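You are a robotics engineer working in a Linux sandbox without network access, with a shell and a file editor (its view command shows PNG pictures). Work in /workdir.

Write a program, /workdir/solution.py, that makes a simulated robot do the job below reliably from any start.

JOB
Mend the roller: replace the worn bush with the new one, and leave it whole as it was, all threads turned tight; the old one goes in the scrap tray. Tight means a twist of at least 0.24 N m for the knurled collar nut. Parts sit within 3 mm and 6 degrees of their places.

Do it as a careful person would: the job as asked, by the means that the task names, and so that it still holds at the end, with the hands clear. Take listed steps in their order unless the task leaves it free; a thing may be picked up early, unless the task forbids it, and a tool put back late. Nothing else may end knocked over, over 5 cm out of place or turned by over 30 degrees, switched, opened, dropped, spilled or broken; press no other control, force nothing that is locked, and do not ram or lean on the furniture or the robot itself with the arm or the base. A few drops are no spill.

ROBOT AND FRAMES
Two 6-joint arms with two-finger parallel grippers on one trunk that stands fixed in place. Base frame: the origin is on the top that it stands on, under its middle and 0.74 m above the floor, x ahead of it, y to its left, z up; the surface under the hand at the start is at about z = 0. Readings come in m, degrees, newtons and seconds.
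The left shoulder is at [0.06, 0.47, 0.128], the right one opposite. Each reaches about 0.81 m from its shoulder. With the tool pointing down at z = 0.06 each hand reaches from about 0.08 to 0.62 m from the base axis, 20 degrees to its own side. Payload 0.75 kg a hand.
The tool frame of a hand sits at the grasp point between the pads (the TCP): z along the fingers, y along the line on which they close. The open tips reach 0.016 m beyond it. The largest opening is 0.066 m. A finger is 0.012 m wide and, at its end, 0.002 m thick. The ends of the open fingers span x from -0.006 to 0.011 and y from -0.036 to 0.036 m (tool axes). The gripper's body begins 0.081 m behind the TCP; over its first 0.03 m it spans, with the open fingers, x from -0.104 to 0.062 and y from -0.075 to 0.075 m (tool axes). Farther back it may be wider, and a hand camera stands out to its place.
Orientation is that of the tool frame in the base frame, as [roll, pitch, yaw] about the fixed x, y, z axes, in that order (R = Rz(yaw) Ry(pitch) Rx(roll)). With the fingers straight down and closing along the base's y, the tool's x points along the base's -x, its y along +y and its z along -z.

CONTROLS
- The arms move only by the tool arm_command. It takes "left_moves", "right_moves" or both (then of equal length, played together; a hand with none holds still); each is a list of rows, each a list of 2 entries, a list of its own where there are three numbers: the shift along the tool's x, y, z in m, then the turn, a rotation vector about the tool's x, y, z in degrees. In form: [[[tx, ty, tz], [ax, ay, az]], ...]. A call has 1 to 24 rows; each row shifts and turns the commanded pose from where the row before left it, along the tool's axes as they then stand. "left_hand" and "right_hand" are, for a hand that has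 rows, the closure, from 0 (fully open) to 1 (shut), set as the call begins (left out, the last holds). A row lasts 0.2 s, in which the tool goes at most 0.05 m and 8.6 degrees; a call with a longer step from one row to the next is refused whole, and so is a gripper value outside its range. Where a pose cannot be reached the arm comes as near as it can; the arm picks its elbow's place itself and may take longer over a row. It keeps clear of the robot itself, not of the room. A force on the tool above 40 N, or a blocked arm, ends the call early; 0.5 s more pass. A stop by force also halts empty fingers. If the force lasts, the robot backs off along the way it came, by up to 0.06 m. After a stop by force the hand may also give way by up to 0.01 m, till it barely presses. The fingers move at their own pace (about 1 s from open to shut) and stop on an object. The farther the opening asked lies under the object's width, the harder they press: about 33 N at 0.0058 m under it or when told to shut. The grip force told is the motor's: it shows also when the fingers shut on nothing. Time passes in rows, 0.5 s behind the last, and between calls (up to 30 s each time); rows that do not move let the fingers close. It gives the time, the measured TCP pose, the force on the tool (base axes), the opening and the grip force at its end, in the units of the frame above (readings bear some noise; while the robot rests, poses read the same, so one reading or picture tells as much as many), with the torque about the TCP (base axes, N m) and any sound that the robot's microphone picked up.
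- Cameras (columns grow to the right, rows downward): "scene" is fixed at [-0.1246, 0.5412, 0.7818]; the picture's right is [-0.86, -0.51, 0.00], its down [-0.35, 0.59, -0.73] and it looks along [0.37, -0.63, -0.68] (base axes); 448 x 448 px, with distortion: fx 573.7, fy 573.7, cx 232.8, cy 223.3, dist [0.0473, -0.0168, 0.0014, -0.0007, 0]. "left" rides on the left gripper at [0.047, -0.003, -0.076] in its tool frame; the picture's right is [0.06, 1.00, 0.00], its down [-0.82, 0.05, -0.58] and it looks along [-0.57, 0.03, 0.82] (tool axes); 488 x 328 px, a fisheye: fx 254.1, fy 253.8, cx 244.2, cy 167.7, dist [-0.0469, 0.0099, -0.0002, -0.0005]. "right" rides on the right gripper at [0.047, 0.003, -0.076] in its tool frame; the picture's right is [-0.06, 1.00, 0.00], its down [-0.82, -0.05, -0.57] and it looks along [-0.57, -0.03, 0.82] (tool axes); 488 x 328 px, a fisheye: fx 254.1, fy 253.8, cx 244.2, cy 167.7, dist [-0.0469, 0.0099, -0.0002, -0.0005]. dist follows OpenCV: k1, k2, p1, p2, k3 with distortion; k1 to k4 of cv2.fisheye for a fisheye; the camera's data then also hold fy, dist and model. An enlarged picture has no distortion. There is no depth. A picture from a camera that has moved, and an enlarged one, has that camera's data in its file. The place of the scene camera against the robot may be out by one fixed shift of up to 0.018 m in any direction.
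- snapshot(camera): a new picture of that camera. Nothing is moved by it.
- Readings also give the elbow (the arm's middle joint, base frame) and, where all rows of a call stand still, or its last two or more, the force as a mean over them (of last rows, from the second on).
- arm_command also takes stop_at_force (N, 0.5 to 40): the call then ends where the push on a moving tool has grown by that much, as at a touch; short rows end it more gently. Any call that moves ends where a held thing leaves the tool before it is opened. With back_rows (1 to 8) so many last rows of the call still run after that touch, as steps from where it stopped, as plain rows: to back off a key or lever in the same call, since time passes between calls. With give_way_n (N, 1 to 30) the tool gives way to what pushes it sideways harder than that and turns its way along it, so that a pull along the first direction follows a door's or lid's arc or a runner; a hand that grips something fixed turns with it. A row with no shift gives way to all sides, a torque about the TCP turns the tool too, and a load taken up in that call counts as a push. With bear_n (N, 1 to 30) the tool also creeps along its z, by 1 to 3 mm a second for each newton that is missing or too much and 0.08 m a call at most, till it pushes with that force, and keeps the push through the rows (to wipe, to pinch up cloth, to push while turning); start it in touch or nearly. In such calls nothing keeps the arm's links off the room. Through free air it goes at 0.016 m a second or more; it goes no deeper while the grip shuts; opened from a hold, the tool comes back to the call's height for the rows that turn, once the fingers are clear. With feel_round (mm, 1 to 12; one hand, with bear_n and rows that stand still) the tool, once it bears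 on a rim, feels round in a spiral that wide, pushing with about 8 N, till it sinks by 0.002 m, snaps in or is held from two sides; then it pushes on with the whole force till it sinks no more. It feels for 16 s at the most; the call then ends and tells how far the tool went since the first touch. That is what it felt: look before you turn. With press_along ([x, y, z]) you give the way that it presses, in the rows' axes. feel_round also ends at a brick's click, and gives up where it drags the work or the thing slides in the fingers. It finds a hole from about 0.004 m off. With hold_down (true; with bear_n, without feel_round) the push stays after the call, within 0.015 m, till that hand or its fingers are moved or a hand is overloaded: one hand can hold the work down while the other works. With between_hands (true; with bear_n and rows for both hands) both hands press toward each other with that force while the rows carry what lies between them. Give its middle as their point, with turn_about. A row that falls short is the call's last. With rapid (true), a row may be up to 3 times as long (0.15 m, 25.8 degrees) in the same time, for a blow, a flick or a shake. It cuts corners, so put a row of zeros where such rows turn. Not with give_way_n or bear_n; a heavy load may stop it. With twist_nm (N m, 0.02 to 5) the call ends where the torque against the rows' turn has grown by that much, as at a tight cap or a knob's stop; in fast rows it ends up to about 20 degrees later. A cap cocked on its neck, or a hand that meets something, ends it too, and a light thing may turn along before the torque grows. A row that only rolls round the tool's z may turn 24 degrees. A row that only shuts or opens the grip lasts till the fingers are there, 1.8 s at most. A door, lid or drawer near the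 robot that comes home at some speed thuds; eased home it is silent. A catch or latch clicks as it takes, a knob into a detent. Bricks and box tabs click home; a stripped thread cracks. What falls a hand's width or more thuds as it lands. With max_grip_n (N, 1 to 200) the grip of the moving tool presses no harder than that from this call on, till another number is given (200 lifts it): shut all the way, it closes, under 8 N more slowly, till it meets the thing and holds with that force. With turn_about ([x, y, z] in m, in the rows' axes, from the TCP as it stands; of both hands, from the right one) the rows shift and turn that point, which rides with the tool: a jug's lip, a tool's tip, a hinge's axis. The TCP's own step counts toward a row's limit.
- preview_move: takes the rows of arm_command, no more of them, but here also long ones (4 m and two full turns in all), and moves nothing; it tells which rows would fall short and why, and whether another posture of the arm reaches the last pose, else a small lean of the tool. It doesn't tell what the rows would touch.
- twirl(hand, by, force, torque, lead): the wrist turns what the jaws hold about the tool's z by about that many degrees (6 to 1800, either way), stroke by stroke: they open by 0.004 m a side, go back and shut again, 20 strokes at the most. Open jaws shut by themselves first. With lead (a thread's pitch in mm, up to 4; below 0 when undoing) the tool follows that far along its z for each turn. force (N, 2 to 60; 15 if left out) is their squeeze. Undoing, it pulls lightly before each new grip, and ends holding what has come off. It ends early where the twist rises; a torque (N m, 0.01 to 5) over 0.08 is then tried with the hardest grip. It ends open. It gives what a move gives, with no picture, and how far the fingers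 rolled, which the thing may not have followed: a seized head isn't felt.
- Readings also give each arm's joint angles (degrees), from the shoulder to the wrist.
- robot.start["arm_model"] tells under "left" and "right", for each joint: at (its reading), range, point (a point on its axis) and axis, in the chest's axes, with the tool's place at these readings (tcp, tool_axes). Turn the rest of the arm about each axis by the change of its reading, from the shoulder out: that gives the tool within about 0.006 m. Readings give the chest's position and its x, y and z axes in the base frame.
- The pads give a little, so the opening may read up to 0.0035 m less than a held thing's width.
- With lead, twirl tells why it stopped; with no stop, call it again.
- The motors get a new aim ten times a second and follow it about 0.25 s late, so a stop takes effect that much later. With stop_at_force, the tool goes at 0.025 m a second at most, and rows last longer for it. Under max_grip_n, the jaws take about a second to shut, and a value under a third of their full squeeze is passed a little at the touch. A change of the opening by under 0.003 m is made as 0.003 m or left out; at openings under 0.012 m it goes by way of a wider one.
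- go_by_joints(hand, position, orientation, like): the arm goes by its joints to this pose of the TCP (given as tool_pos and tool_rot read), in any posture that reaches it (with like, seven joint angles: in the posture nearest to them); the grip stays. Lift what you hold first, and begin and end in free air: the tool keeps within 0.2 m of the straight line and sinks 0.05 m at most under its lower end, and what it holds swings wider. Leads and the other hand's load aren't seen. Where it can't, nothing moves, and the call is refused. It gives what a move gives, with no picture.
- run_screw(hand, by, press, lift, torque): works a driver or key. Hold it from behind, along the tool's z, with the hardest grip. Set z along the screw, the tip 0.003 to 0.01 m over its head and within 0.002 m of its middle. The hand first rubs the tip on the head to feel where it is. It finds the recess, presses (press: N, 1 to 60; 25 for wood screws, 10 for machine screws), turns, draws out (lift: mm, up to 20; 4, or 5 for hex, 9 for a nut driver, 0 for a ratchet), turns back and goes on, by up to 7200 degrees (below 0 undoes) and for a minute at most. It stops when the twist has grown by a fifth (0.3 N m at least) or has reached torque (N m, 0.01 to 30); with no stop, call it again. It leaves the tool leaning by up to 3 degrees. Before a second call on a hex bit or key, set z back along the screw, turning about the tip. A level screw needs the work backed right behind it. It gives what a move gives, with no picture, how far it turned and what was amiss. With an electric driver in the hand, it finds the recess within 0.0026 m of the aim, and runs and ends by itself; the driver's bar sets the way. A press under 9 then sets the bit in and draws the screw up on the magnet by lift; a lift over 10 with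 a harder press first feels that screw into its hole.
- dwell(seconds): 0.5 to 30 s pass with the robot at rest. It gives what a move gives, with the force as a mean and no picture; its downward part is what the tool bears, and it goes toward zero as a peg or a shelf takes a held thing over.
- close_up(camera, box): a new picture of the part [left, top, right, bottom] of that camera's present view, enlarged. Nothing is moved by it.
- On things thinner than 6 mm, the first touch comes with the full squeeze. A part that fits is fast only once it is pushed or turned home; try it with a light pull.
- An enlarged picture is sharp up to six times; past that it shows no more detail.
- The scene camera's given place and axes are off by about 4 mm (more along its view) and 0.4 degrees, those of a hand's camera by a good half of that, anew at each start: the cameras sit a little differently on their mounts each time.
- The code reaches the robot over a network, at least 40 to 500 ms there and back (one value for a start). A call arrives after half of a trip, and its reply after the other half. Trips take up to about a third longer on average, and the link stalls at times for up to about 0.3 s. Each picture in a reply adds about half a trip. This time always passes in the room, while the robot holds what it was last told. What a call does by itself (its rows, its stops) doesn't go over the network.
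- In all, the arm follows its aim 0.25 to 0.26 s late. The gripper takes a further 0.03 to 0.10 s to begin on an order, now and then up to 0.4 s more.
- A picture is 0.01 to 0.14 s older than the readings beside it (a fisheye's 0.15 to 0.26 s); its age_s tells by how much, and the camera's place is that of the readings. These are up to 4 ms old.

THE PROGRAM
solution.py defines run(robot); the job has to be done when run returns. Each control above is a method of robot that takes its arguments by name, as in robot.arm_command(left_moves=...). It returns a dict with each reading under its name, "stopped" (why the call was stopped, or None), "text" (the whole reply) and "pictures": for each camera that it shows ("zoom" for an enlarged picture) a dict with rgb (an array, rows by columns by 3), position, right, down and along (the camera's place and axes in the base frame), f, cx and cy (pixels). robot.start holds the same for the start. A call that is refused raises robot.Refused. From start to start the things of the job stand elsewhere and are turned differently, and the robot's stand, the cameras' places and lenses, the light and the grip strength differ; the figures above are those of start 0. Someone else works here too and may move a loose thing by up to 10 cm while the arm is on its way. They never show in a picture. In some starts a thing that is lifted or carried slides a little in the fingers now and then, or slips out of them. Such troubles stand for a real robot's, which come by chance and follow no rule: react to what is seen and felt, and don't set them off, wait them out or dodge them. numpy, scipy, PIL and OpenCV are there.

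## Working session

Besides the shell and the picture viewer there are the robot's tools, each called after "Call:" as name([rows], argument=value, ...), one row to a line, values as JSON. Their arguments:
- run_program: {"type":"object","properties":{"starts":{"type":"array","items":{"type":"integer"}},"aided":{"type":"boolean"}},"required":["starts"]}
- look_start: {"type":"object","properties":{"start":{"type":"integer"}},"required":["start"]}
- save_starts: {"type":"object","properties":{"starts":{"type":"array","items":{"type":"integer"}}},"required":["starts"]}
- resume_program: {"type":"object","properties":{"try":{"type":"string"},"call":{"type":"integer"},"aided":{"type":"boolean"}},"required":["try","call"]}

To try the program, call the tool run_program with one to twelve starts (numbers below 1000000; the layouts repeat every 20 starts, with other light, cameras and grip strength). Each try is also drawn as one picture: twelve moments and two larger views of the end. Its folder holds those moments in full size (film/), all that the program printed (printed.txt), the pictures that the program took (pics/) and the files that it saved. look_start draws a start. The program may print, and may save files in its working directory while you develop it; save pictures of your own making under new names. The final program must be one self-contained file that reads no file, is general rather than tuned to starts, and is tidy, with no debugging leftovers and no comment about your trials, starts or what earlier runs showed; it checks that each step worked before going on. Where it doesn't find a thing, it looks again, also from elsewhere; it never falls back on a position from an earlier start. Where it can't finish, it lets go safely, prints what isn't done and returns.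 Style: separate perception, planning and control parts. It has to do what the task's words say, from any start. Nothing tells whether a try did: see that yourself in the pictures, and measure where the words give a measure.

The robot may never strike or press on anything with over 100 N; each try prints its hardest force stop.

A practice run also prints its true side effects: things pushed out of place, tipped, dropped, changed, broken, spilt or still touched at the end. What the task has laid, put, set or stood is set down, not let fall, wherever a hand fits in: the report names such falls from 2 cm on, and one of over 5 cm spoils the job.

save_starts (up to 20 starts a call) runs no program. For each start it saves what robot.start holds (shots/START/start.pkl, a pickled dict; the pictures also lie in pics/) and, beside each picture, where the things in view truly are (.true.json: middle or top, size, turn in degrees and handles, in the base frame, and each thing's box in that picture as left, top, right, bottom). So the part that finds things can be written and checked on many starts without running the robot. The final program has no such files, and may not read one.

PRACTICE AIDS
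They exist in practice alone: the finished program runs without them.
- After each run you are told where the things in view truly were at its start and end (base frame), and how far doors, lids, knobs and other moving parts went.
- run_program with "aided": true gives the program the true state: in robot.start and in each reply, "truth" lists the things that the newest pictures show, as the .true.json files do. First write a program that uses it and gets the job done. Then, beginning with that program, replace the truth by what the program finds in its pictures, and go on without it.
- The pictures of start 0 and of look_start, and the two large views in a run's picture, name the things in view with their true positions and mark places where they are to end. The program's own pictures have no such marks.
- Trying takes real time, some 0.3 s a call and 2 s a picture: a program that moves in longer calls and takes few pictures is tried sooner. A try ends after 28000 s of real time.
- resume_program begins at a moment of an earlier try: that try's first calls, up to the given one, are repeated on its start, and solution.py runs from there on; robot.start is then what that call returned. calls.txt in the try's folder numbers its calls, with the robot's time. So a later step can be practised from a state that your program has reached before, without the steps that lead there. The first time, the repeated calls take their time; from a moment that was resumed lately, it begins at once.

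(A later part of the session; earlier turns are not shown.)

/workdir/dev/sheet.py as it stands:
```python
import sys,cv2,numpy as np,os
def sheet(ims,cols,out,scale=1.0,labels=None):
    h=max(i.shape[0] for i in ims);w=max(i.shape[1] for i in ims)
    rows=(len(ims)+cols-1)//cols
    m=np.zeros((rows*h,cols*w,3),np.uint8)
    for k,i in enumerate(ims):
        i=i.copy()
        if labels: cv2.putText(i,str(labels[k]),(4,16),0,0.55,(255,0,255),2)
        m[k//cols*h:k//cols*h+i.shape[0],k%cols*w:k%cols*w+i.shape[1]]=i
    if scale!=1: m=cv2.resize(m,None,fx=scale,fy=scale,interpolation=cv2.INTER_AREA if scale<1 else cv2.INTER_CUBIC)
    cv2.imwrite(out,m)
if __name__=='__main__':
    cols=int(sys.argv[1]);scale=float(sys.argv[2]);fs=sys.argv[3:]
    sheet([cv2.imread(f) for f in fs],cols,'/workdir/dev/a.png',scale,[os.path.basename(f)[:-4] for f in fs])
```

```bash
cd /workdir && cat src/d_plan.py src/e_arm.py
```

```text
# ---------------------------------------------------------------------------------------------
# Planning
# ---------------------------------------------------------------------------------------------

def from_cylinder(points, centre, radius, top):
    return np.maximum(np.linalg.norm(points[..., :2] - centre[:2], axis=-1) - radius, points[..., 2] - top)


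def from_box(points, frame, half, top):
    local = apply(inv(frame), points)
    return np.maximum(np.max(np.abs(local[..., :2]) - half, -1), local[..., 2] - top)


def from_rod(points, a, b, radius):
    along = np.clip((points - a) @ (b - a) / ((b - a) @ (b - a)), 0, 1)
    return np.linalg.norm(points - a - along[..., None] * (b - a), axis=-1) - radius


def hand_points(opening):
    """Points over the outside of the fingers and the gripper's body, in the tool frame."""
    fingers = [(x, 500 * opening + y, z) for xs, ys, z in (((-2, 9), (1, 3), 16), ((-7, 12), (1, 11), 0), ((-14, 16), (3, 20), -20),
                                                           ((-22, 22), (5, 42), -45)) for x in xs for y in ys]
    body = [(x, y, z) for z in (-81, -111, -150) for x, y in ((-104, 0), (-104, 30), (-75, 50), (-45, 75), (0, 75), (40, 75),
                                                              (55, 45), (66, 15), (0, 0), (-50, 0), (0, 40), (40, 0))]
    half = np.array(fingers + body) / 1000
    return np.vstack([half, half * [1, -1, 1]])


class Bench:
    """What stands where on the table, and the room that is left between."""

    def __init__(self, roller, shoulders):
        self.roller, self.shoulders = roller, shoulders
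        self.stack = [WORN_BUSH, SLEEVE, COLLAR, NUT, CAP]
        self.places = {}
        self.tray = self.leaflet = None
        self.mast = np.zeros(3)
        self.unusable = []

    def on_pin(self, height):
        return self.roller @ pose(p=UP * height)

    def stack_solids(self):
        return [(SHANK_RADIUS, SHANK_TOP), (0.005, PIN_TOP)] + [(part.radius, part.seat + part.height) for part in self.stack]

    def from_roller(self, points):
        return np.min([from_box(points, self.roller @ pose(p=[0, DISC_Y, 0]), (PLATE_HALF, PLATE_Y[1] - DISC_Y), PLATE_RIM + 0.002),
                       from_cylinder(points, apply(self.roller, [0, DISC_Y, 0]), DISC_RADIUS, DISC_RIM + 0.001),
                       from_cylinder(points, apply(self.roller, [0, DIE_Y, 0]), DIE_RADIUS, DIE_RIM + 0.001),
                       from_cylinder(points, apply(self.roller, [0, DIE_Y, 0]), 0.012, DIE_RIM + 0.01)], 0)

    def from_robot(self, points):
        knee = self.mast + [-0.03, 0, 0.18]
        gaps = [from_cylinder(points, self.mast, 0.058, 0.05), from_cylinder(points, self.mast, 0.046, 0.115),
                from_rod(points, self.mast + [-0.01, 0, 0.1], knee, 0.027), from_rod(points, knee, knee + [-0.3, 0, 0.17], 0.03)]
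        for shoulder in self.shoulders:
            gaps += [from_cylinder(points, shoulder, 0.115, 0.03), from_cylinder(points, shoulder, 0.065, 0.2),
                     from_box(points, pose(p=shoulder * [1, 1, 0] - [0.12, 0, 0]), (0.1, 0.06), 0.07)]
        return np.min(gaps, 0)

    def from_leaflet(self, points):
        if self.leaflet is None:
            return np.ones(points.shape[:-1])
        x, y, z = np.moveaxis(apply(inv(self.leaflet), points), -1, 0)
        face = z * np.sin(LEAFLET_LEAN) - x * np.cos(LEAFLET_LEAN) - 0.008
        return np.max([face, np.abs(y) - LEAFLET_HALF - 0.015, z - LEAFLET_TOP, x - 0.22], 0)

    def room(self, points, ignore=()):
        """How far each point is from the nearest thing, leaving out the parts, "pin" or "tray" named."""
        gaps = [self.from_roller(points), self.from_robot(points), self.from_leaflet(points)]
        gaps += [from_cylinder(points, middle(part, place), np.hypot(part.radius, part.height / 2 * lean(place)), top(part, place))
                 for part, place in self.places.items() if part not in ignore]
        if "pin" not in ignore:
            gaps += [from_cylinder(points, self.roller[:3, 3], *solid) for solid in self.stack_solids()]
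        if self.tray is not None and "tray" not in ignore:
            gaps.append(from_box(points, self.tray, np.add(TRAY_HALF, 0.005), TRAY_RIM))
        return np.min(gaps, 0)

    def clearance(self, poses, points, ignore=()):
        """The least room round points that ride with the tool, for each pose."""
        poses = np.array(poses)
        return self.room(np.einsum("nij,mj->nmi", poses[:, :3, :3], points) + poses[:, None, :3, 3], ignore).min(1)

    def best_yaw(self, tool_at, opening, ignore, liked):
        """The heading nearest the liked one that leaves the hand at tool_at(yaw) room, and that room."""
        yaws = liked + np.arange(-180, 180, 15) * DEG
        poses = [tool_at(yaw) for yaw in yaws]
        room = np.min([self.clearance([raised(T, z) for T in poses], hand_points(opening), ignore) for z in (0, 0.03, 0.06)], 0)
        best = np.argmax(np.minimum(room, 0.015) - 0.002 * np.abs(yaws - liked))
        return yaws[best], room[best]

    def free_spot(self, part, chains, near, avoid=()):
        """Where to stand a part so that each of the arms can set it down and take it up."""
        spots = TABLE[::2, ::2].reshape(-1, 3)
        room = self.room(spots, [part])
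        for other in [place[:3, 3] for p, place in self.places.items() if p is not part] + self.unusable + list(avoid):
            room = np.minimum(room, np.linalg.norm((spots - other)[:, :2], axis=1) - 0.035)
        cost = np.linalg.norm((spots - near)[:, :2], axis=1) + 8 * np.maximum(0.05 - room, 0)
        cost += 4 * np.maximum(0.09 - self.from_robot(spots), 0) + 4 * np.maximum(0.1 - self.from_leaflet(spots), 0)
        usable = (room > part.radius + 0.008) & (apply(inv(self.roller), spots)[:, 0] > -0.32)
        for chain in chains:
            usable &= (chain.spare_reach(spots + UP * 0.09) > 0) & (np.linalg.norm((spots - chain.shoulder)[:, :2], axis=1) > 0.19)
        for spot in spots[usable][np.argsort(cost[usable])][:150]:
            if self.best_yaw(lambda yaw: holding(part, spot, yaw), WIDEST, [part], 0.0)[1] > 0.01:
                return spot
        raise Trouble(f"there is no room to set the {part.name} down")

    def way(self, chain, start, goal, spin, points, ignore=()):
        """Poses by which the hand gets from start to goal with room to spare, turning by spin on the way."""
        def cost(stops):
            samples = [between(a, b, t, spin if k == turning else 0.0)
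                       for k, (a, b) in enumerate(zip(stops, stops[1:])) for t in np.linspace(0, 1, 10)]
            steps = np.linalg.norm(np.diff([T[:3, 3] for T in samples], axis=0), axis=1) + 0.002
            room = np.minimum(self.clearance(samples, points, ignore), [apply(T, points)[:, 2].min() + 0.015 for T in samples])
            return np.sum(steps * (1 + (np.maximum(0.025 - room[1:], 0) / 0.005) ** 2))

        def at(T, position):
            return pose(T[:3, :3], chain.within_reach(position))

        turning, options = 0, []
        options.append((cost([start, goal]), [goal]))
        for height in (0.1, 0.14, 0.17, 0.2, 0.25, 0.31):
            first, last = (at(T, [*T[:2, 3], max(height, T[2, 3])]) for T in (start, goal))
            turning = 1
            options.append((cost([start, first, last, goal]), [first, last, goal]))
            for x in (0.16, 0.22):
                detour = [x, (start[1, 3] + goal[1, 3]) / 2, height]
                for turning, T in ((1, goal), (2, start)):
                    stops = [start, first, at(T, detour), last, goal]
                    options.append((cost(stops) + 0.02, stops[1:]))
        return min(options, key=lambda option: option[0])[1]

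    def stroke(self, chain, height):
        """The widest range of headings through which the hand can turn the nut."""
        swing = -np.arctan2(*(self.roller[:3, 3] - chain.shoulder)[1::-1])
        yaws = np.arange(-155, 156, 10) * DEG - swing
        poses = [holding(NUT, self.on_pin(height)[:3, 3], yaw) for yaw in yaws]
        room = self.clearance(poses, hand_points(NUT.width + 0.012), ["pin"])
        runs = [(i, j) for i in range(len(yaws)) for j in range(i + 6, min(i + 25, len(yaws)))]
        i, j = max(runs, key=lambda run: min(room[run[0]:run[1] + 1].min(), 0.02) + 0.0005 * (run[1] - run[0])
                   + 1e-5 * np.cos(yaws[run[1]]))
        return yaws[i], yaws[j]


def raised(T, by):
    return pose(p=UP * by) @ T


def between(a, b, t, spin):
    """The pose a share t of the way from a to b, turning by spin about the vertical."""
    rest = gap(pose(turn(UP * spin) @ a[:3, :3], a[:3, 3]), b)
    return nudged(pose(turn(UP * spin * t) @ a[:3, :3], a[:3, 3]), rest * t)


def holding(part, foot, yaw):
    """The tool's pose for holding an upright part whose foot is there."""
    return pose(facing(yaw), foot) @ pose(p=[-part.hold[0], 0, -part.hold[1]])


def middle(part, place):
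    return apply(place, UP * part.height / 2)


def lean(place):
    """The sine of the angle between a part's axis and the vertical."""
    return np.hypot(*place[:2, 2])


def top(part, place):
    return apply(place, part.hull())[:, 2].max()

# ---------------------------------------------------------------------------------------------
# Control
# ---------------------------------------------------------------------------------------------

STILL = [[0, 0, 0], [0, 0, 0]]


class Slip(Trouble):
    """A hand has lost what it held."""

    def __init__(self, arm):
        super().__init__(f"the {arm.part.name} slipped from the {arm.side} hand")
        self.arm = arm


class Chain:
    """An arm's kinematics."""

    def __init__(self, start, side):
        model = start["arm_model"][side]
        chest = pose(from_axes(start["chest axes"]), start["chest position"])
        self.live = [i for i, axis in enumerate(model["axis"]) if np.linalg.norm(axis) > 0.5]
        self.at = np.radians(model["at"])[self.live]
        self.limits = np.radians(model["range"])[self.live]
        self.axes = unit(np.array(model["axis"])[self.live] @ chest[:3, :3].T)
        self.points = apply(chest, np.array(model["point"])[self.live])
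        self.tool_at = chest @ pose(from_axes(model["tool_axes"]), model["tcp"])
        self.shoulder, elbow, wrist = self.points[[1, 2, 4]]
        self.span = np.linalg.norm(elbow - self.shoulder) + np.linalg.norm(wrist - elbow) - 0.025
        self.hand_length = np.linalg.norm(self.tool_at[:3, 3] - wrist)

    def spare_reach(self, positions):
        """How much farther the arm could comfortably stretch, with the fingers pointing down."""
        return self.span - np.linalg.norm(positions + UP * self.hand_length - self.shoulder, axis=-1)

    def within_reach(self, position):
        """The position, drawn in toward the shoulder's upright axis as far as needed."""
        out = (position - self.shoulder) * [1, 1, 0]
        rise = position[2] + self.hand_length - self.shoulder[2]
        return position - unit(out) * max(np.linalg.norm(out) - np.sqrt(self.span**2 - rise**2), 0)

    def frames(self, q):
        """The tool's pose and each joint's axis and point at the joint angles q."""
        T, axes, points = np.eye(4), [], []
        for axis, point, angle in zip(self.axes, self.points, q - self.at):
            axes.append(T[:3, :3] @ axis)
            points.append(apply(T, point))
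            R = turn(axis * angle)
            T = T @ pose(R, point - R @ point)
        return T @ self.tool_at, np.array(axes), np.array(points)

    def tool(self, q):
        return self.frames(q)[0]

    def joints(self, T, q):
        """The joint angles near q that put the tool at T, or as near to it as they can."""
        for _ in range(40):
            now, axes, points = self.frames(q)
            miss = gap(now, T)
            if np.abs(miss).max() < 1e-6:
                break
            J = np.c_[np.cross(axes, now[:3, 3] - points), axes].T
            step = np.linalg.solve(J.T @ J + 1e-5 * np.eye(6), J.T @ miss)
            q = q + step * min(1.0, 0.4 / max(np.abs(step).max(), 1e-9))
        return q


class Calibration:
    """Where a hand truly is at given joint readings, learned from its sightings of the roller.

    A Kalman filter holds joint offsets, a shift of the arm's base, a nudge of the camera's mount,
    and a local error that fades with the distance from the last sighting.
    """

    LOCAL = np.r_[[0.001] * 3, [0.25 * DEG] * 3]
    SPREAD = np.r_[[3 * DEG] * 6, 0.012, 0.012, 0.004, [0.5 * DEG] * 3, [0.0003] * 3, [0.15 * DEG] * 3, LOCAL]

    def __init__(self, chain, mount):
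        self.chain, self.mount = chain, mount
        self.x, self.cover = np.zeros(24), np.diag(self.SPREAD**2)
        self.sighted_at = None

    def fade(self, q):
        if self.sighted_at is None:
            return 0.0
        return np.exp(-np.linalg.norm((q - self.sighted_at) * [2.5, 2.5, 2.5, 1, 1, 0.6]))

    def base(self, x):
        shoulder = pose(p=self.chain.shoulder)
        return nudged(shoulder, x[6:12]) @ inv(shoulder)

    def tool(self, q, x=None):
        x = self.x if x is None else x
        return nudged(self.base(x) @ self.chain.tool(q + x[:6]), x[18:] * self.fade(q))

    def eye(self, x=None):
        """The camera's pose in the tool frame."""
        return nudged(self.mount, (self.x if x is None else x)[12:18])

    def camera(self, q, x=None):
        return self.tool(q, x) @ self.eye(x)

    def joints(self, T, q):
        for _ in range(2):
            plain = inv(self.base(self.x)) @ nudged(T, -self.x[18:] * self.fade(q))
            q = self.chain.joints(plain, q + self.x[:6]) - self.x[:6]
        return q

    def expect(self, q):
        """Move the filter on to q; gives the camera's pose and how it hangs on the parameters."""
        keep = np.r_[np.ones(18), np.full(6, 0.97 * self.fade(q))]
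        self.x, self.sighted_at = self.x * keep, q
        self.cover = self.cover * np.outer(keep, keep) + np.diag((1 - keep**2) * self.SPREAD**2)
        camera = self.camera(q)
        return camera, np.array([gap(camera, self.camera(q, self.x + 1e-6 * e)) / 1e-6 for e in np.eye(24)]).T

    def learn(self, q, slopes, camera, cover):
        """Take in that the camera is at this pose, with this remaining covariance."""
        before = slopes @ self.cover @ slopes.T
        gain = self.cover @ slopes.T @ np.linalg.inv(before)
        for _ in range(4):
            self.x = self.x + gain @ gap(self.camera(q), camera)
        self.cover = self.cover - gain @ (before - cover) @ gain.T


class Arm:
    """Moves one hand to true poses, making up for the play that friction gives each joint."""

    def __init__(self, robot, side):
        self.robot, self.side = robot, side
        self.chain = Chain(robot.start, side)
        self.take(robot.start)
        self.aim = self.q
        self.play = np.ones(6)
        self.doubt = np.tile(np.diag([(0.4 * DEG) ** 2, 0.3**2]), (6, 1, 1))
        self.given_mount = inv(self.read) @ View(robot.start["pictures"][side]).given
        self.calibration = Calibration(self.chain, self.given_mount)
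        self.part = self.held = None

    def take(self, reply):
        self.reply = reply
        reading = lambda name: np.array(reply[f"{self.side}_{name}"], float)
        self.read = pose(Rotation.from_euler("xyz", reading("tool_rot"), degrees=True).as_matrix(), reading("tool_pos"))
        self.q = self.chain.joints(self.read, np.radians(reading("joint angles"))[self.chain.live])
        self.opening, self.force = float(reading("opening")), reading("wrist_force")

    @property
    def pose(self):
        return self.calibration.tool(self.q)

    def band(self, q):
        """How far each joint usually trails its aim."""
        reach = np.linalg.norm((self.chain.tool(q)[:3, 3] - self.chain.shoulder)[:2])
        return np.array([0.18, 0.2 + 2.0 * reach, 0.42, 0.2, 0.26, 0.2]) * DEG

    def play_rows(self, rows, aim, grip=None, **options):
        """Send rows that end at the joint aim; tells whether all of them ran."""
        options[f"{self.side}_moves"] = rows
        if grip is not None:
            options[f"{self.side}_hand"] = float(np.clip(1 - grip / WIDEST, 0, 1))
        self.take(self.robot.arm_command(**options))
        self.aim = aim
        if self.reply["stopped"]:
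            self.forget_aim()
        if self.part is not None and not self.grips(self.part):
            raise Slip(self)
        return not self.reply["stopped"]

    def send(self, aims, **options):
        poses = [self.chain.tool(q) for q in [self.aim] + aims]
        steps = [inv(a) @ b for a, b in zip(poses, poses[1:])]
        return self.play_rows([[D[:3, 3].tolist(), (turn_vector(D[:3, :3]) / DEG).tolist()] for D in steps], aims[-1], **options)

    def roll(self, angle, step=20 * DEG, **options):
        """Turn the wrist alone, anticlockwise as seen from above."""
        count = int(np.ceil(abs(angle) / step))
        rows = [[[0, 0, 0], [0, 0, -angle / count / DEG]]] * count
        return self.play_rows(rows + [STILL], self.aim + np.eye(6)[5] * angle, **options)

    def grips(self, part):
        return part.width - 0.005 < self.opening < part.width + 0.003

    def forget_aim(self):
        self.aim = self.q
        self.doubt[:, 0, 0] += (0.5 * DEG) ** 2

    def spin_to(self, T):
        """The turn about the vertical that brings the hand to T's heading within its wrist's range."""
        start = self.pose
        bearing = lambda p: np.arctan2(*(p[:3, 3] - self.chain.shoulder)[1::-1])
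        spin = wrap(heading(T) - heading(start))
        roll = self.q[5] + spin - wrap(bearing(T) - bearing(start))
        return spin + wrap(roll) - roll

    def route(self, T, pace):
        """Joint angles along the straight way to T."""
        start, spin = self.pose, self.spin_to(T)
        rest = gap(pose(turn(UP * spin) @ start[:3, :3], start[:3, 3]), T)
        count = int(np.ceil(max(np.linalg.norm(rest[:3]) / pace, (abs(spin) + np.linalg.norm(rest[3:])) / (6.5 * DEG), 1)))
        way = [self.q]
        for t in np.arange(1, count + 1) / count:
            way.append(self.calibration.joints(between(start, T, t, spin), way[-1]))
        return way

    def follow(self, way, free=True, **options):
        """Lead each joint along the way by its play, and learn that play from where the joint ends."""
        band = self.band(way[-1])
        lead, sense, aims = self.aim - way[0], np.zeros(6), []
        for before, q in zip(way, way[1:]):
            moving = np.abs(q - before) > 0.05 * DEG / (len(way) - 1)
            sense = np.where(moving, np.sign(q - before), sense)
            lead = np.where(moving, sense * self.play * self.band(q), lead)
            if not aims:
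                aims.append(before + np.where(moving, 0.8 * lead, lead))
            aims.append(q + lead)
        rest = way[-1] + np.where(sense == 0, lead, 0.3 * lead)
        if not self.send(aims + [aims[-1]] * 2 + [rest], **options):
            return False
        self.doubt[:, 0, 0] += (0.05 * DEG + 0.03 * np.abs(way[-1] - way[0]).max()) ** 2
        self.doubt[:, 1, 1] += 0.03**2
        if free:
            slope = np.c_[np.abs(sense), sense * band]
            spread = np.einsum("jab,jb->ja", self.doubt, slope)
            gain = spread / (np.sum(slope * spread, 1) + (0.05 * DEG) ** 2)[:, None]
            self.doubt -= gain[:, :, None] * spread[:, None, :]
            shift, growth = gain.T * (way[-1] - self.q)
            self.aim, self.play = self.aim - shift, np.clip(self.play + growth, 0.3, 2.0)
        return True

    def go(self, T, pace=0.03, **options):
        """One straight move to T; tells whether it ran to its end."""
        while True:
            way = self.route(T, pace)
            if not self.follow(way[:21], **options):
                return False
            if len(way) <= 21:
                return True

    def miss(self, T):
        error = gap(self.pose, T)
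        return np.linalg.norm(error[:3]) + 0.04 * np.linalg.norm(error[3:])

    def settle(self, T, within=0.001, tries=6, **options):
        """Go to T and correct till the hand is that near to it."""
        for _ in range(tries):
            if self.miss(T) < within:
                break
            self.go(T, **options)
        return self.miss(T) < 2 * within

    def grip(self, opening, rows=1, **options):
        self.play_rows([STILL] * rows, self.aim, opening, **options)
```

```bash
cd /workdir && cat src/f_job.py; cat dev/lib.py
```

```text
# ---------------------------------------------------------------------------------------------
# The job
# ---------------------------------------------------------------------------------------------

TIGHT = 0.36
HOVER = 0.055


class Job:
    def __init__(self, robot):
        self.robot = robot
        self.left, self.right = self.arms = [Arm(robot, side) for side in ("left", "right")]
        self.bench = None
        self.handover = None

    # Looking

    def picture(self, camera):
        return View(self.robot.snapshot(camera=camera)["pictures"][camera])

    def look(self, arm):
        """A picture from the hand; the roller in it sharpens the arm's calibration, and a held part is measured."""
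        view, calibration = self.picture(arm.side), arm.calibration
        q = arm.chain.joints(view.given @ inv(arm.given_mount), arm.q)
        first = calibration.sighted_at is None
        if first:
            calibration.mount = fit_mount(view, arm.given_mount, arm.opening)[0]
        view.camera = calibration.eye()
        view.hide_fingers(view.camera, arm.opening)
        if arm.part is not None:
            arm.held, score = measure_held(view, arm.part, arm.held)
            note("held", arm, score)
            view.hide(apply(arm.held, arm.part.hull(0.002)))
        camera, slopes = calibration.expect(q)
        freedom = np.linalg.cholesky(slopes @ calibration.cover @ slopes.T)
        solids = self.bench.stack_solids()
        fit = fit_edges(view, lambda eye: roller_edges(eye, solids), lambda x: inv(self.bench.roller) @ nudged(camera, freedom @ x),
                        np.ones(6), (30, 20, 14, 8, 5, 3, 2) if first else (12, 8, 5, 3, 2))
        if fit.share > 0.45 and fit.count > 25:
            calibration.learn(q, slopes, nudged(camera, freedom @ fit.x), freedom @ np.linalg.inv(fit.weight) @ freedom.T)
        view.camera = calibration.camera(q)
        note("look", self, arm, view, camera, fit)
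        return view

    def survey(self):
        for arm in self.arms:
            above = arm.chain.within_reach(np.array([*arm.pose[:2, 3], max(0.31, arm.pose[2, 3])]))
            arm.go(pose(facing(0), above))
            arm.go(self.rest_pose(arm))
        scene = self.picture("scene")
        self.bench = bench = Bench(locate_roller(scene), [arm.chain.shoulder for arm in self.arms])
        pin = bench.roller[:3, 3]
        views = [scene]
        for offset, yaw in (([-0.03, 0.05, 0.3], 0), ([0, 0.0, 0.26], -60), ([0, 0.0, 0.22], 0)):
            self.left.go(pose(facing(yaw * DEG), self.left.chain.within_reach(pin + offset)))
            views.append(self.look(self.left))
        bench.mast = apply(self.left.calibration.base(self.left.calibration.x), np.zeros(3)) * [1, 1, 0]
        off_roller = bench.from_roller(TABLE) > 0.01
        leaflet, score = search_leaflet(views, off_roller & (TABLE[..., 0] > 0.1))
        note("leaflet", leaflet, score)
        if score > 0.3:
            bench.leaflet = leaflet
        tray, score = max((search_tray(view, off_roller & (bench.from_leaflet(TABLE) > 0.02)) for view in views), key=lambda m: m[1])
        note("tray", tray, score)
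        if score > 0.3:
            bench.tray = tray
        place, score = max((search_part(view, NEW_BUSH, bench) for view in views), key=lambda m: m[1])
        note("bush", place, score)
        if score > 0.3:
            bench.places[NEW_BUSH] = place
        self.handover = bench.free_spot(WORN_BUSH, [arm.chain for arm in self.arms], pin)

    # Moving about

    def rest_pose(self, arm):
        return pose(facing(0), arm.chain.shoulder * [1, 0.9, 0] + [0.19, 0, 0.33])

    def travel(self, arm, goal, ignore=()):
        """Go round whatever is in the way to a pose, with the other hand out of the way."""
        for other in self.arms:
            if other is not arm and other.miss(self.rest_pose(other)) > 0.1:
                self.go_round(other, self.rest_pose(other), ())
        self.go_round(arm, goal, ignore)

    def go_round(self, arm, goal, ignore):
        points = hand_points(arm.opening)
        if arm.part is not None:
            points = np.vstack([points, apply(arm.held, arm.part.hull())])
        for stop in self.bench.way(arm.chain, arm.pose, goal, arm.spin_to(goal), points, ignore):
            if arm.miss(stop) > 0.003 and not arm.go(stop):
                raise Trouble(f"the {arm.side} arm was stopped: {arm.reply['stopped']}")

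    def wake(self, arm):
        """Let an arm that has not yet seen the roller learn where its hand is."""
        if arm.calibration.sighted_at is None:
            pin = self.bench.roller[:3, 3]
            for x, y, z, yaw in ((0, -0.1, 0.3, 60), (0, -0.06, 0.22, 0), (-0.02, -0.06, 0.2, -60), (0, -0.12, 0.16, 90)):
                spot = arm.chain.within_reach(np.array([max(pin[0] + x, 0.17), pin[1] + y, z]))
                self.travel(arm, pose(facing(yaw * DEG), spot))
                self.look(arm)

    def seize(self, arm, part, place):
        """Shut the fingers on a part that is at this pose."""
        arm.grip(0)
        if not arm.grips(part):
            arm.grip(min(part.width + 0.024, WIDEST))
            arm.go(raised(arm.pose, HOVER), pace=0.01)
            raise Trouble(f"the fingers missed the {part.name}")
        arm.part, arm.held = part, inv(arm.pose) @ place
        arm.held[1, 3] = 0

    def let_go(self, arm):
        width, arm.part = arm.part.width, None
        arm.grip(min(width + 0.016, WIDEST))

    def carrying(self, arm, foot, yaw):
        """The tool's pose that has the held part upright with its foot there."""
        axis = arm.held[:3, 2] * -np.sign(arm.held[2, 2])
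        end = arm.held[:3, 3] if arm.held[2, 2] < 0 else apply(arm.held, UP * arm.part.height)
        R = facing(yaw) @ turn(np.cross(axis, -UP))
        return pose(R, foot - R @ end)

    def touch_down(self, arm, T, deepest):
        """Lower the hand through T till what it holds stands on something."""
        arm.go(raised(T, 0.003), pace=0.008)
        while arm.pose[2, 3] > T[2, 3] - deepest:
            before = arm.pose[2, 3]
            arm.go(raised(T, before - T[2, 3] - 0.004), pace=0.004, free=False)
            if before - arm.pose[2, 3] < 0.0018:
                break
        return arm.pose[2, 3] - T[2, 3]

    # On the table

    def set_down(self, arm, spot):
        part, bench = arm.part, self.bench
        yaw = bench.best_yaw(lambda yaw: holding(part, spot, yaw), WIDEST, [part], 0.0)[0]
        self.travel(arm, raised(self.carrying(arm, spot, yaw), HOVER))
        arm.settle(raised(self.carrying(arm, spot, yaw), 0.025), 0.003)
        self.look(arm)
        note("touch", self.touch_down(arm, self.carrying(arm, spot, yaw), 0.012))
        bench.places[part] = pose(p=(arm.pose @ arm.held)[:3, 3] * [1, 1, 0])
        self.let_go(arm)
        arm.go(raised(arm.pose, HOVER), pace=0.012)
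        arm.grip(WIDEST)
        self.spot(arm, part)

    def spot(self, arm, part):
        """Look for a part where it was last seen, and round about."""
        view = self.look(arm)
        place, score = refine_part(view, part, self.bench.places[part], 0.015)
        note("spot", part, place, score)
        if score < 0.45:
            place, score = search_part(view, part, self.bench)
            note("search", part, place, score)
        if score < 0.45:
            raise Trouble(f"the {part.name} is not in sight")
        self.bench.places[part] = place

    def pick_up(self, arm, part):
        bench, opening = self.bench, min(part.width + 0.024, WIDEST)
        self.wake(arm)
        for _ in range(4):
            foot = bench.places[part][:3, 3]
            yaw = bench.best_yaw(lambda yaw: holding(part, foot, yaw), opening, [part], 0.0)[0]
            self.travel(arm, raised(holding(part, foot, yaw), HOVER))
            self.spot(arm, part)
            if np.linalg.norm(bench.places[part][:3, 3] - foot) < 0.012:
                break
        grasp = holding(part, bench.places[part][:3, 3], yaw)
        arm.settle(raised(grasp, part.height + 0.005), 0.002, grip=opening)
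        arm.go(raised(grasp, 0.002), pace=0.008)
        arm.settle(grasp, 0.001, tries=4)
        self.seize(arm, part, bench.places[part])
        del bench.places[part]
        arm.go(raised(arm.pose, 0.03), pace=0.01)

    # On the pin

    def pin_yaw(self, part):
        seat = self.bench.on_pin(part.seat)[:3, 3]
        return self.bench.best_yaw(lambda yaw: holding(part, seat, yaw), min(part.width + 0.016, WIDEST), ["pin"], 0.0)[0]

    def height_on_pin(self, view, part, low, high):
        """How high the part's foot is on the pin, and how clearly it shows."""
        place, score = match_part(view, part, self.bench.on_pin(0.0 + low), grid((0, 0), (0, high - low), 0.0005, (0, 2)), 1.0)
        note("height", part, place, score)
        return place[2, 3], score

    def reach_round(self, part, yaw, height):
        """Bring the open fingers round a part on the pin."""
        arm = self.left
        grasp = holding(part, self.bench.on_pin(height)[:3, 3], yaw)
        above = raised(grasp, 0.15 - grasp[2, 3])
        self.travel(arm, above)
        self.look(arm)
        arm.settle(above, 0.002, grip=min(part.width + 0.022, WIDEST))
        arm.go(raised(grasp, 0.004), pace=0.01)
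        arm.settle(grasp, 0.0012, tries=3)
        self.look(arm)
        arm.settle(grasp, 0.0008, tries=4)

    def lift_off(self, part):
        """Draw the held part up off the pin."""
        arm = self.left
        self.bench.stack.remove(part)
        start = arm.pose
        for _ in range(4):
            rise = PIN_TOP + 0.012 - (start @ arm.held)[2, 3]
            arm.go(raised(start, rise), pace=0.006, free=False)
            self.look(arm)
            if (arm.pose @ arm.held)[2, 3] > PIN_TOP + 0.005:
                return
        raise Trouble(f"the {part.name} does not come off")

    def take_off(self, part):
        self.reach_round(part, self.pin_yaw(part), part.seat)
        self.seize(self.left, part, self.bench.on_pin(part.seat))
        self.lift_off(part)

    def comes_up(self):
        """Whether the gripped nut follows a light pull."""
        arm = self.left
        start = arm.pose
        for rise, least in ((0.004, 0.0008), (0.007, 0.003)):
            arm.go(raised(start, rise), pace=0.004, free=False)
            if arm.pose[2, 3] - start[2, 3] < least:
                arm.go(start, free=False)
                return False
        return True

    def unscrew(self):
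        arm, bench = self.left, self.bench
        first, last = bench.stroke(arm.chain, NUT.seat)
        height = NUT.seat
        self.reach_round(NUT, first, height)
        for _ in range(int(12 * 2 * np.pi / (last - first))):
            self.seize(arm, NUT, bench.on_pin(height))
            arm.roll(last - first)
            height += PITCH * (last - first) / (2 * np.pi)
            if height > THREAD_TOP - 0.0005 and self.comes_up():
                return self.lift_off(NUT)
            self.let_go(arm)
            arm.roll(first - last)
            height = self.height_on_pin(self.look(arm), NUT, NUT.seat - 0.001, THREAD_TOP + 0.002)[0]
            arm.settle(holding(NUT, bench.on_pin(height)[:3, 3], first), 0.001, tries=4)
        raise Trouble("the nut does not come off")

    def slide_on(self, yaw, rest):
        """Lower the held part down the pin till its foot is at the height rest."""
        arm, part = self.left, self.left.part
        at = lambda height, aside=0: self.carrying(arm, self.bench.on_pin(height)[:3, 3] + aside, yaw)
        self.travel(arm, at(PIN_TOP + 0.02))
        self.look(arm)
        arm.settle(at(PIN_TOP + 0.008), 0.0015)
        for attempt in range(7):
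            aside = 0.0012 * np.array([np.cos(2.4 * attempt), np.sin(2.4 * attempt), 0]) * (attempt > 1)
            arm.go(at(part.mouth + 0.005, aside), pace=0.006)
            self.look(arm)
            arm.settle(at(part.mouth + 0.003, aside), 0.0007)
            note("mouth", arm, at(part.mouth + 0.003, aside))
            arm.go(at(max(part.mouth - 0.008, rest), aside), pace=0.002, free=False)
            note("entered", arm, at(max(part.mouth - 0.008, rest), aside))
            if (arm.pose @ arm.held)[2, 3] < part.mouth - 0.004:
                break
        else:
            raise Trouble(f"the {part.name} does not go on the pin")
        for push in (0.002, 0.005, 0.008):
            arm.go(at(rest - push), pace=0.004, free=False)
            note("seat", arm, at(rest))
            if (arm.pose @ arm.held)[2, 3] < rest + 0.001:
                break
        self.look(arm)
        if (arm.pose @ arm.held)[2, 3] > rest + 0.0025:
            raise Trouble(f"the {part.name} sticks on the pin")

    def leave_on(self, part):
        """Let go of a part on the pin, and see that it sits at its seat."""
        arm = self.left
        self.let_go(arm)
        self.bench.stack.append(part)
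        arm.go(raised(arm.pose, 0.15 - arm.pose[2, 3]), pace=0.012)
        arm.grip(WIDEST)
        height, score = self.height_on_pin(self.look(arm), part, part.seat - 0.004, part.seat + 0.02)
        if abs(height - part.seat) > 0.002:
            print(f"the {part.name} is not at its seat")

    def put_on(self, part):
        self.slide_on(self.pin_yaw(part), part.seat)
        if part is CAP:
            self.left.go(raised(self.left.pose, -0.006), pace=0.002, free=False)
            note("cap", self.left)
        self.leave_on(part)

    def screw_on(self):
        arm, bench = self.left, self.bench
        last, first = bench.stroke(arm.chain, NUT.seat)
        self.slide_on(first, THREAD_TOP)
        height = THREAD_TOP
        for _ in range(int(12 * 2 * np.pi / (first - last))):
            arm.go(raised(arm.pose, -0.002), free=False)
            near = height - PITCH * (first - last) / (2 * np.pi) < NUT.seat + 0.001
            turned = arm.q[5]
            for share in (0.5, 0.5):
                free = arm.roll(share * (last - first), (6 if near else 15) * DEG, twist_nm=0.15)
                note("roll", arm, turned)
                if not free:
                    break
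            if not free:
                for _ in range(10):
                    arm.roll(-2 * DEG, 1 * DEG)
                    note("roll", arm, turned)
                    if abs(arm.reply["left_torque"][2]) > TIGHT:
                        break
                break
            self.let_go(arm)
            arm.roll(turned - arm.q[5])
            height = self.height_on_pin(self.look(arm), NUT, NUT.seat - 0.001, THREAD_TOP + 0.002)[0]
            arm.settle(holding(NUT, bench.on_pin(height)[:3, 3], first), 0.001, tries=4)
            self.seize(arm, NUT, bench.on_pin(height))
        self.leave_on(NUT)

    # The tray

    def scrap(self):
        arm, bench = self.right, self.bench
        for _ in range(3):
            spot = bench.tray[:3, 3] + UP * TRAY_FLOOR
            yaw = bench.best_yaw(lambda yaw: holding(WORN_BUSH, spot, yaw), 0.045, [], 0.0)[0]
            self.travel(arm, raised(self.carrying(arm, spot, yaw), 0.13))
            tray, score = search_tray(self.look(arm), bench.from_roller(TABLE) > 0.01)
            note("tray", tray, score)
            moved, bench.tray = np.linalg.norm(tray[:2, 3] - spot[:2]), tray
            if moved < 0.015:
                break
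        arm.settle(raised(self.carrying(arm, spot, yaw), 0.04), 0.003)
        note("touch", self.touch_down(arm, self.carrying(arm, spot, yaw), 0.02))
        self.let_go(arm)
        arm.go(raised(arm.pose, 0.09), pace=0.012)
        arm.grip(WIDEST)

    def mend(self):
        self.survey()
        left, right, bench = self.left, self.right, self.bench
        pin = bench.roller[:3, 3]
        for part in (CAP, NUT, COLLAR, SLEEVE):
            self.unscrew() if part is NUT else self.take_off(part)
            self.set_down(left, bench.free_spot(part, [left.chain], pin + [-0.1, 0.06, 0], [self.handover]))
        self.take_off(WORN_BUSH)
        self.set_down(left, self.handover)
        self.pick_up(right, WORN_BUSH)
        self.scrap()
        if left.chain.spare_reach(bench.places[NEW_BUSH][:3, 3] + UP * 0.09) < 0:
            self.pick_up(right, NEW_BUSH)
            self.set_down(right, self.handover)
        for part in (NEW_BUSH, SLEEVE, COLLAR, NUT, CAP):
            self.pick_up(left, part)
            self.screw_on() if part is NUT else self.put_on(part)
        self.travel(left, self.rest_pose(left))


def run(robot):
    Job(robot).mend()
import sys,time,json,pickle,glob;sys.path.insert(0,'/workdir/dev')
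exec(''.join(open(f).read() for f in sorted(glob.glob('/workdir/src/[a-f]_*.py'))))
from sheet import sheet
np.set_printoptions(suppress=True,precision=2,linewidth=200)
def view_of(l):
    v=View(l['pic']);v.camera=l['camera'];return v
def bgr(v,s=1): return cv2.resize(np.ascontiguousarray(v.rgb[...,::-1]).astype(np.uint8),None,fx=s,fy=s,interpolation=cv2.INTER_CUBIC)
def dots(im,px,s=1,c=(255,0,255),r=1):
    for p in px.reshape(-1,2):
        if np.abs(p).max()<5000: cv2.circle(im,tuple(np.round(((p+.5)*s-.5)*8).astype(int).tolist()),int(r*8),c,-1,cv2.LINE_AA,3)
def rectify(v,origin,u,w,ru,rw,res=0.0001):
    a,b=np.meshgrid(np.arange(*ru,res),np.arange(rw[1],rw[0],-res))
    P=np.asarray(origin)+a[...,None]*np.asarray(u)+b[...,None]*np.asarray(w)
    return np.ascontiguousarray(v.sample(v.project(P))[...,::-1]).astype(np.uint8)
def note(*a): pass
```

```bash
cd /workdir && ls runs | tail -5; ls runs/014_start0; tail -30 runs/014_start0/notes.txt | cut -c1-220; tail -40 runs/014_start0/calls.txt | cut -c1-200; python3 -c "
import pickle
s=pickle.load(open('shots/0/start.pkl','rb'))
import pprint
pprint.pprint(s['arm_model'])"
```

```text
010_start0
011_start0
012_start0
013_start0
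014_start0
calls.txt
film
film.png
log.pkl
notes.txt
pics
printed.txt
solution.py
  look 37 right t 370.9 fix [18.9 -3.7 -0. ] 0.79 120 at [ -35.8 -216.3  292.8] 64
  look 38 right t 375.0 fix [ 0.2  2.  -1.4] 0.86 120 at [ -42.9 -155.1  213.2] 0
  look 39 right t 379.0 fix [-1.8  1.2  0.7] 0.88 63 at [ -56.4 -141.5  202.9] -60
  ! 240 arm_command ['stops so far: 1, the hardest at 40 N', 'stopped in row 3 (right hand): the force on the tool passed its limit at 40 N (the readings are from after the stop); the commanded pose is now the measured o
Traceback (most recent call last):
  File "solution.py", line 1385, in run
    try: _run(Spy(robot))
         ~~~~^^^^^^^^^^^^
  File "solution.py", line 1338, in run
    Job(robot).mend()
    ~~~~~~~~~~~~~~~^^
  File "solution.py", line 1326, in mend
    self.pick_up(right, WORN_BUSH)
    ~~~~~~~~~~~~^^^^^^^^^^^^^^^^^^
  File "solution.py", line 1378, in g
    say(name,*[getattr(x,'name',getattr(x,'side',x*1000 if isinstance(x,np.ndarray) and x.ndim==1 else '')) for x in a],'call',self.robot.n);return f(self,*a,**k)
                                                                                                                                                    ~^^^^^^^^^^^^^
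  File "solution.py", line 1137, in pick_up
    self.wake(arm)
    ~~~~~~~~~^^^^^
  File "solution.py", line 1074, in wake
    self.travel(arm, pose(facing(yaw * DEG), spot))
    ~~~~~~~~~~~^^^^^^^^^^^^^^^^^^^^^^^^^^^^^^^^^^^^
  File "solution.py", line 1058, in travel
    self.go_round(arm, goal, ignore)
    ~~~~~~~~~~~~~^^^^^^^^^^^^^^^^^^^
  File "solution.py", line 1066, in go_round
    raise Trouble(f"the {arm.side} arm was stopped: {arm.reply['stopped']}")
<run_path>.Trouble: the right arm was stopped: stopped in row 3 (right hand): the force on the tool passed its limit at 40 N (the readings are from after the stop); the commanded pose is now the measured one

201 348.9 s arm_command
202 350.5 s arm_command
203 350.6 s snapshot
204 352.8 s arm_command
205 354.6 s arm_command
206 356.4 s arm_command
207 357.6 s arm_command
208 360.0 s arm_command
209 361.2 s arm_command
210 361.3 s snapshot
211 366.5 s arm_command
212 370.9 s arm_command
213 371.0 s snapshot
214 375.0 s arm_command
215 375.1 s snapshot
216 379.0 s arm_command
217 379.1 s snapshot
218 382.1 s arm_command
219 383.2 s arm_command
220 384.2 s arm_command
221 385.3 s arm_command
222 386.3 s arm_command
223 387.4 s arm_command
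224 388.4 s arm_command
225 389.5 s arm_command
226 390.6 s arm_command
227 391.7 s arm_command
228 392.8 s arm_command
229 393.8 s arm_command
230 394.9 s arm_command
231 395.9 s arm_command
232 397.0 s arm_command
233 398.1 s arm_command
234 399.2 s arm_command
235 400.2 s arm_command
236 401.3 s arm_command
237 402.3 s arm_command
238 403.4 s arm_command
239 404.7 s arm_command
240 406.1 s arm_command
{'left': {'at': [37.0, -6.41, 0.0, 80.89, -0.01, 106.02, 36.96],
          'axis': [[0.0, 0.0, -1.0],
                   [0.6019, 0.7986, 0.0],
                   [0.0, 0.0, 0.0],
                   [0.6019, 0.7986, 0.0],
                   [-0.7695, 0.5799, -0.2675],
                   [0.6018, 0.7986, 0.0002],
                   [0.007, -0.0055, 1.0]],
          'point': [[0.06, 0.47, -0.048],
                    [0.06, 0.47, 0.0],
                    [0.06, 0.47, 0.0],
                    [0.0805, 0.4545, 0.3048],
                    [0.2344, 0.3386, 0.3583],
                    [0.3114, 0.2806, 0.3851],
                    [0.3106, 0.2811, 0.2803]],
          'range': [[-175.0, 175.0],
                    [-104.0, 70.0],
                    [0.0, 0.0],
                    [2.0, 178.0],
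                    [-175.0, 175.0],
                    [-105.0, 126.0],
                    [-175.0, 175.0]],
          'slides': [False, False, False, False, False, False, False],
          'tcp': [0.31, 0.2817, 0.1853],
          'tool_axes': [[-1.0, -0.0001, 0.0062],
                        [-0.0001, 1.0, 0.0055],
                        [-0.0062, 0.0055, -1.0]]},
 'right': {'at': [61.09, 24.0, 0.0, 48.03, 0.13, 108.67, 61.01],
           'axis': [[0.0, 0.0, 1.0],
                    [-0.8754, 0.4834, 0.0],
                    [0.0, 0.0, 0.0],
                    [-0.8754, 0.4834, 0.0],
                    [0.4599, 0.8327, 0.3084],
                    [-0.8757, 0.4828, 0.0022],
                    [-0.0079, -0.0098, -0.9999]],
           'point': [[0.06, -0.47, -0.048],
                     [0.06, -0.47, 0.0],
                     [0.06, -0.47, 0.0],
                     [0.1453, -0.3155, 0.2499],
                     [0.2373, -0.149, 0.3115],
                     [0.2833, -0.0657, 0.3424],
                     [0.2824, -0.0668, 0.2376]],
           'range': [[-175.0, 175.0],
                     [-104.0, 70.0],
                     [0.0, 0.0],
                     [2.0, 178.0],
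                     [-175.0, 175.0],
                     [-105.0, 126.0],
                     [-175.0, 175.0]],
           'slides': [False, False, False, False, False, False, False],
           'tcp': [0.2818, -0.0677, 0.1427],
           'tool_axes': [[-1.0, -0.0012, 0.0071],
                         [-0.0013, 1.0, -0.0097],
                         [-0.0071, -0.0098, -0.9999]]}}
```

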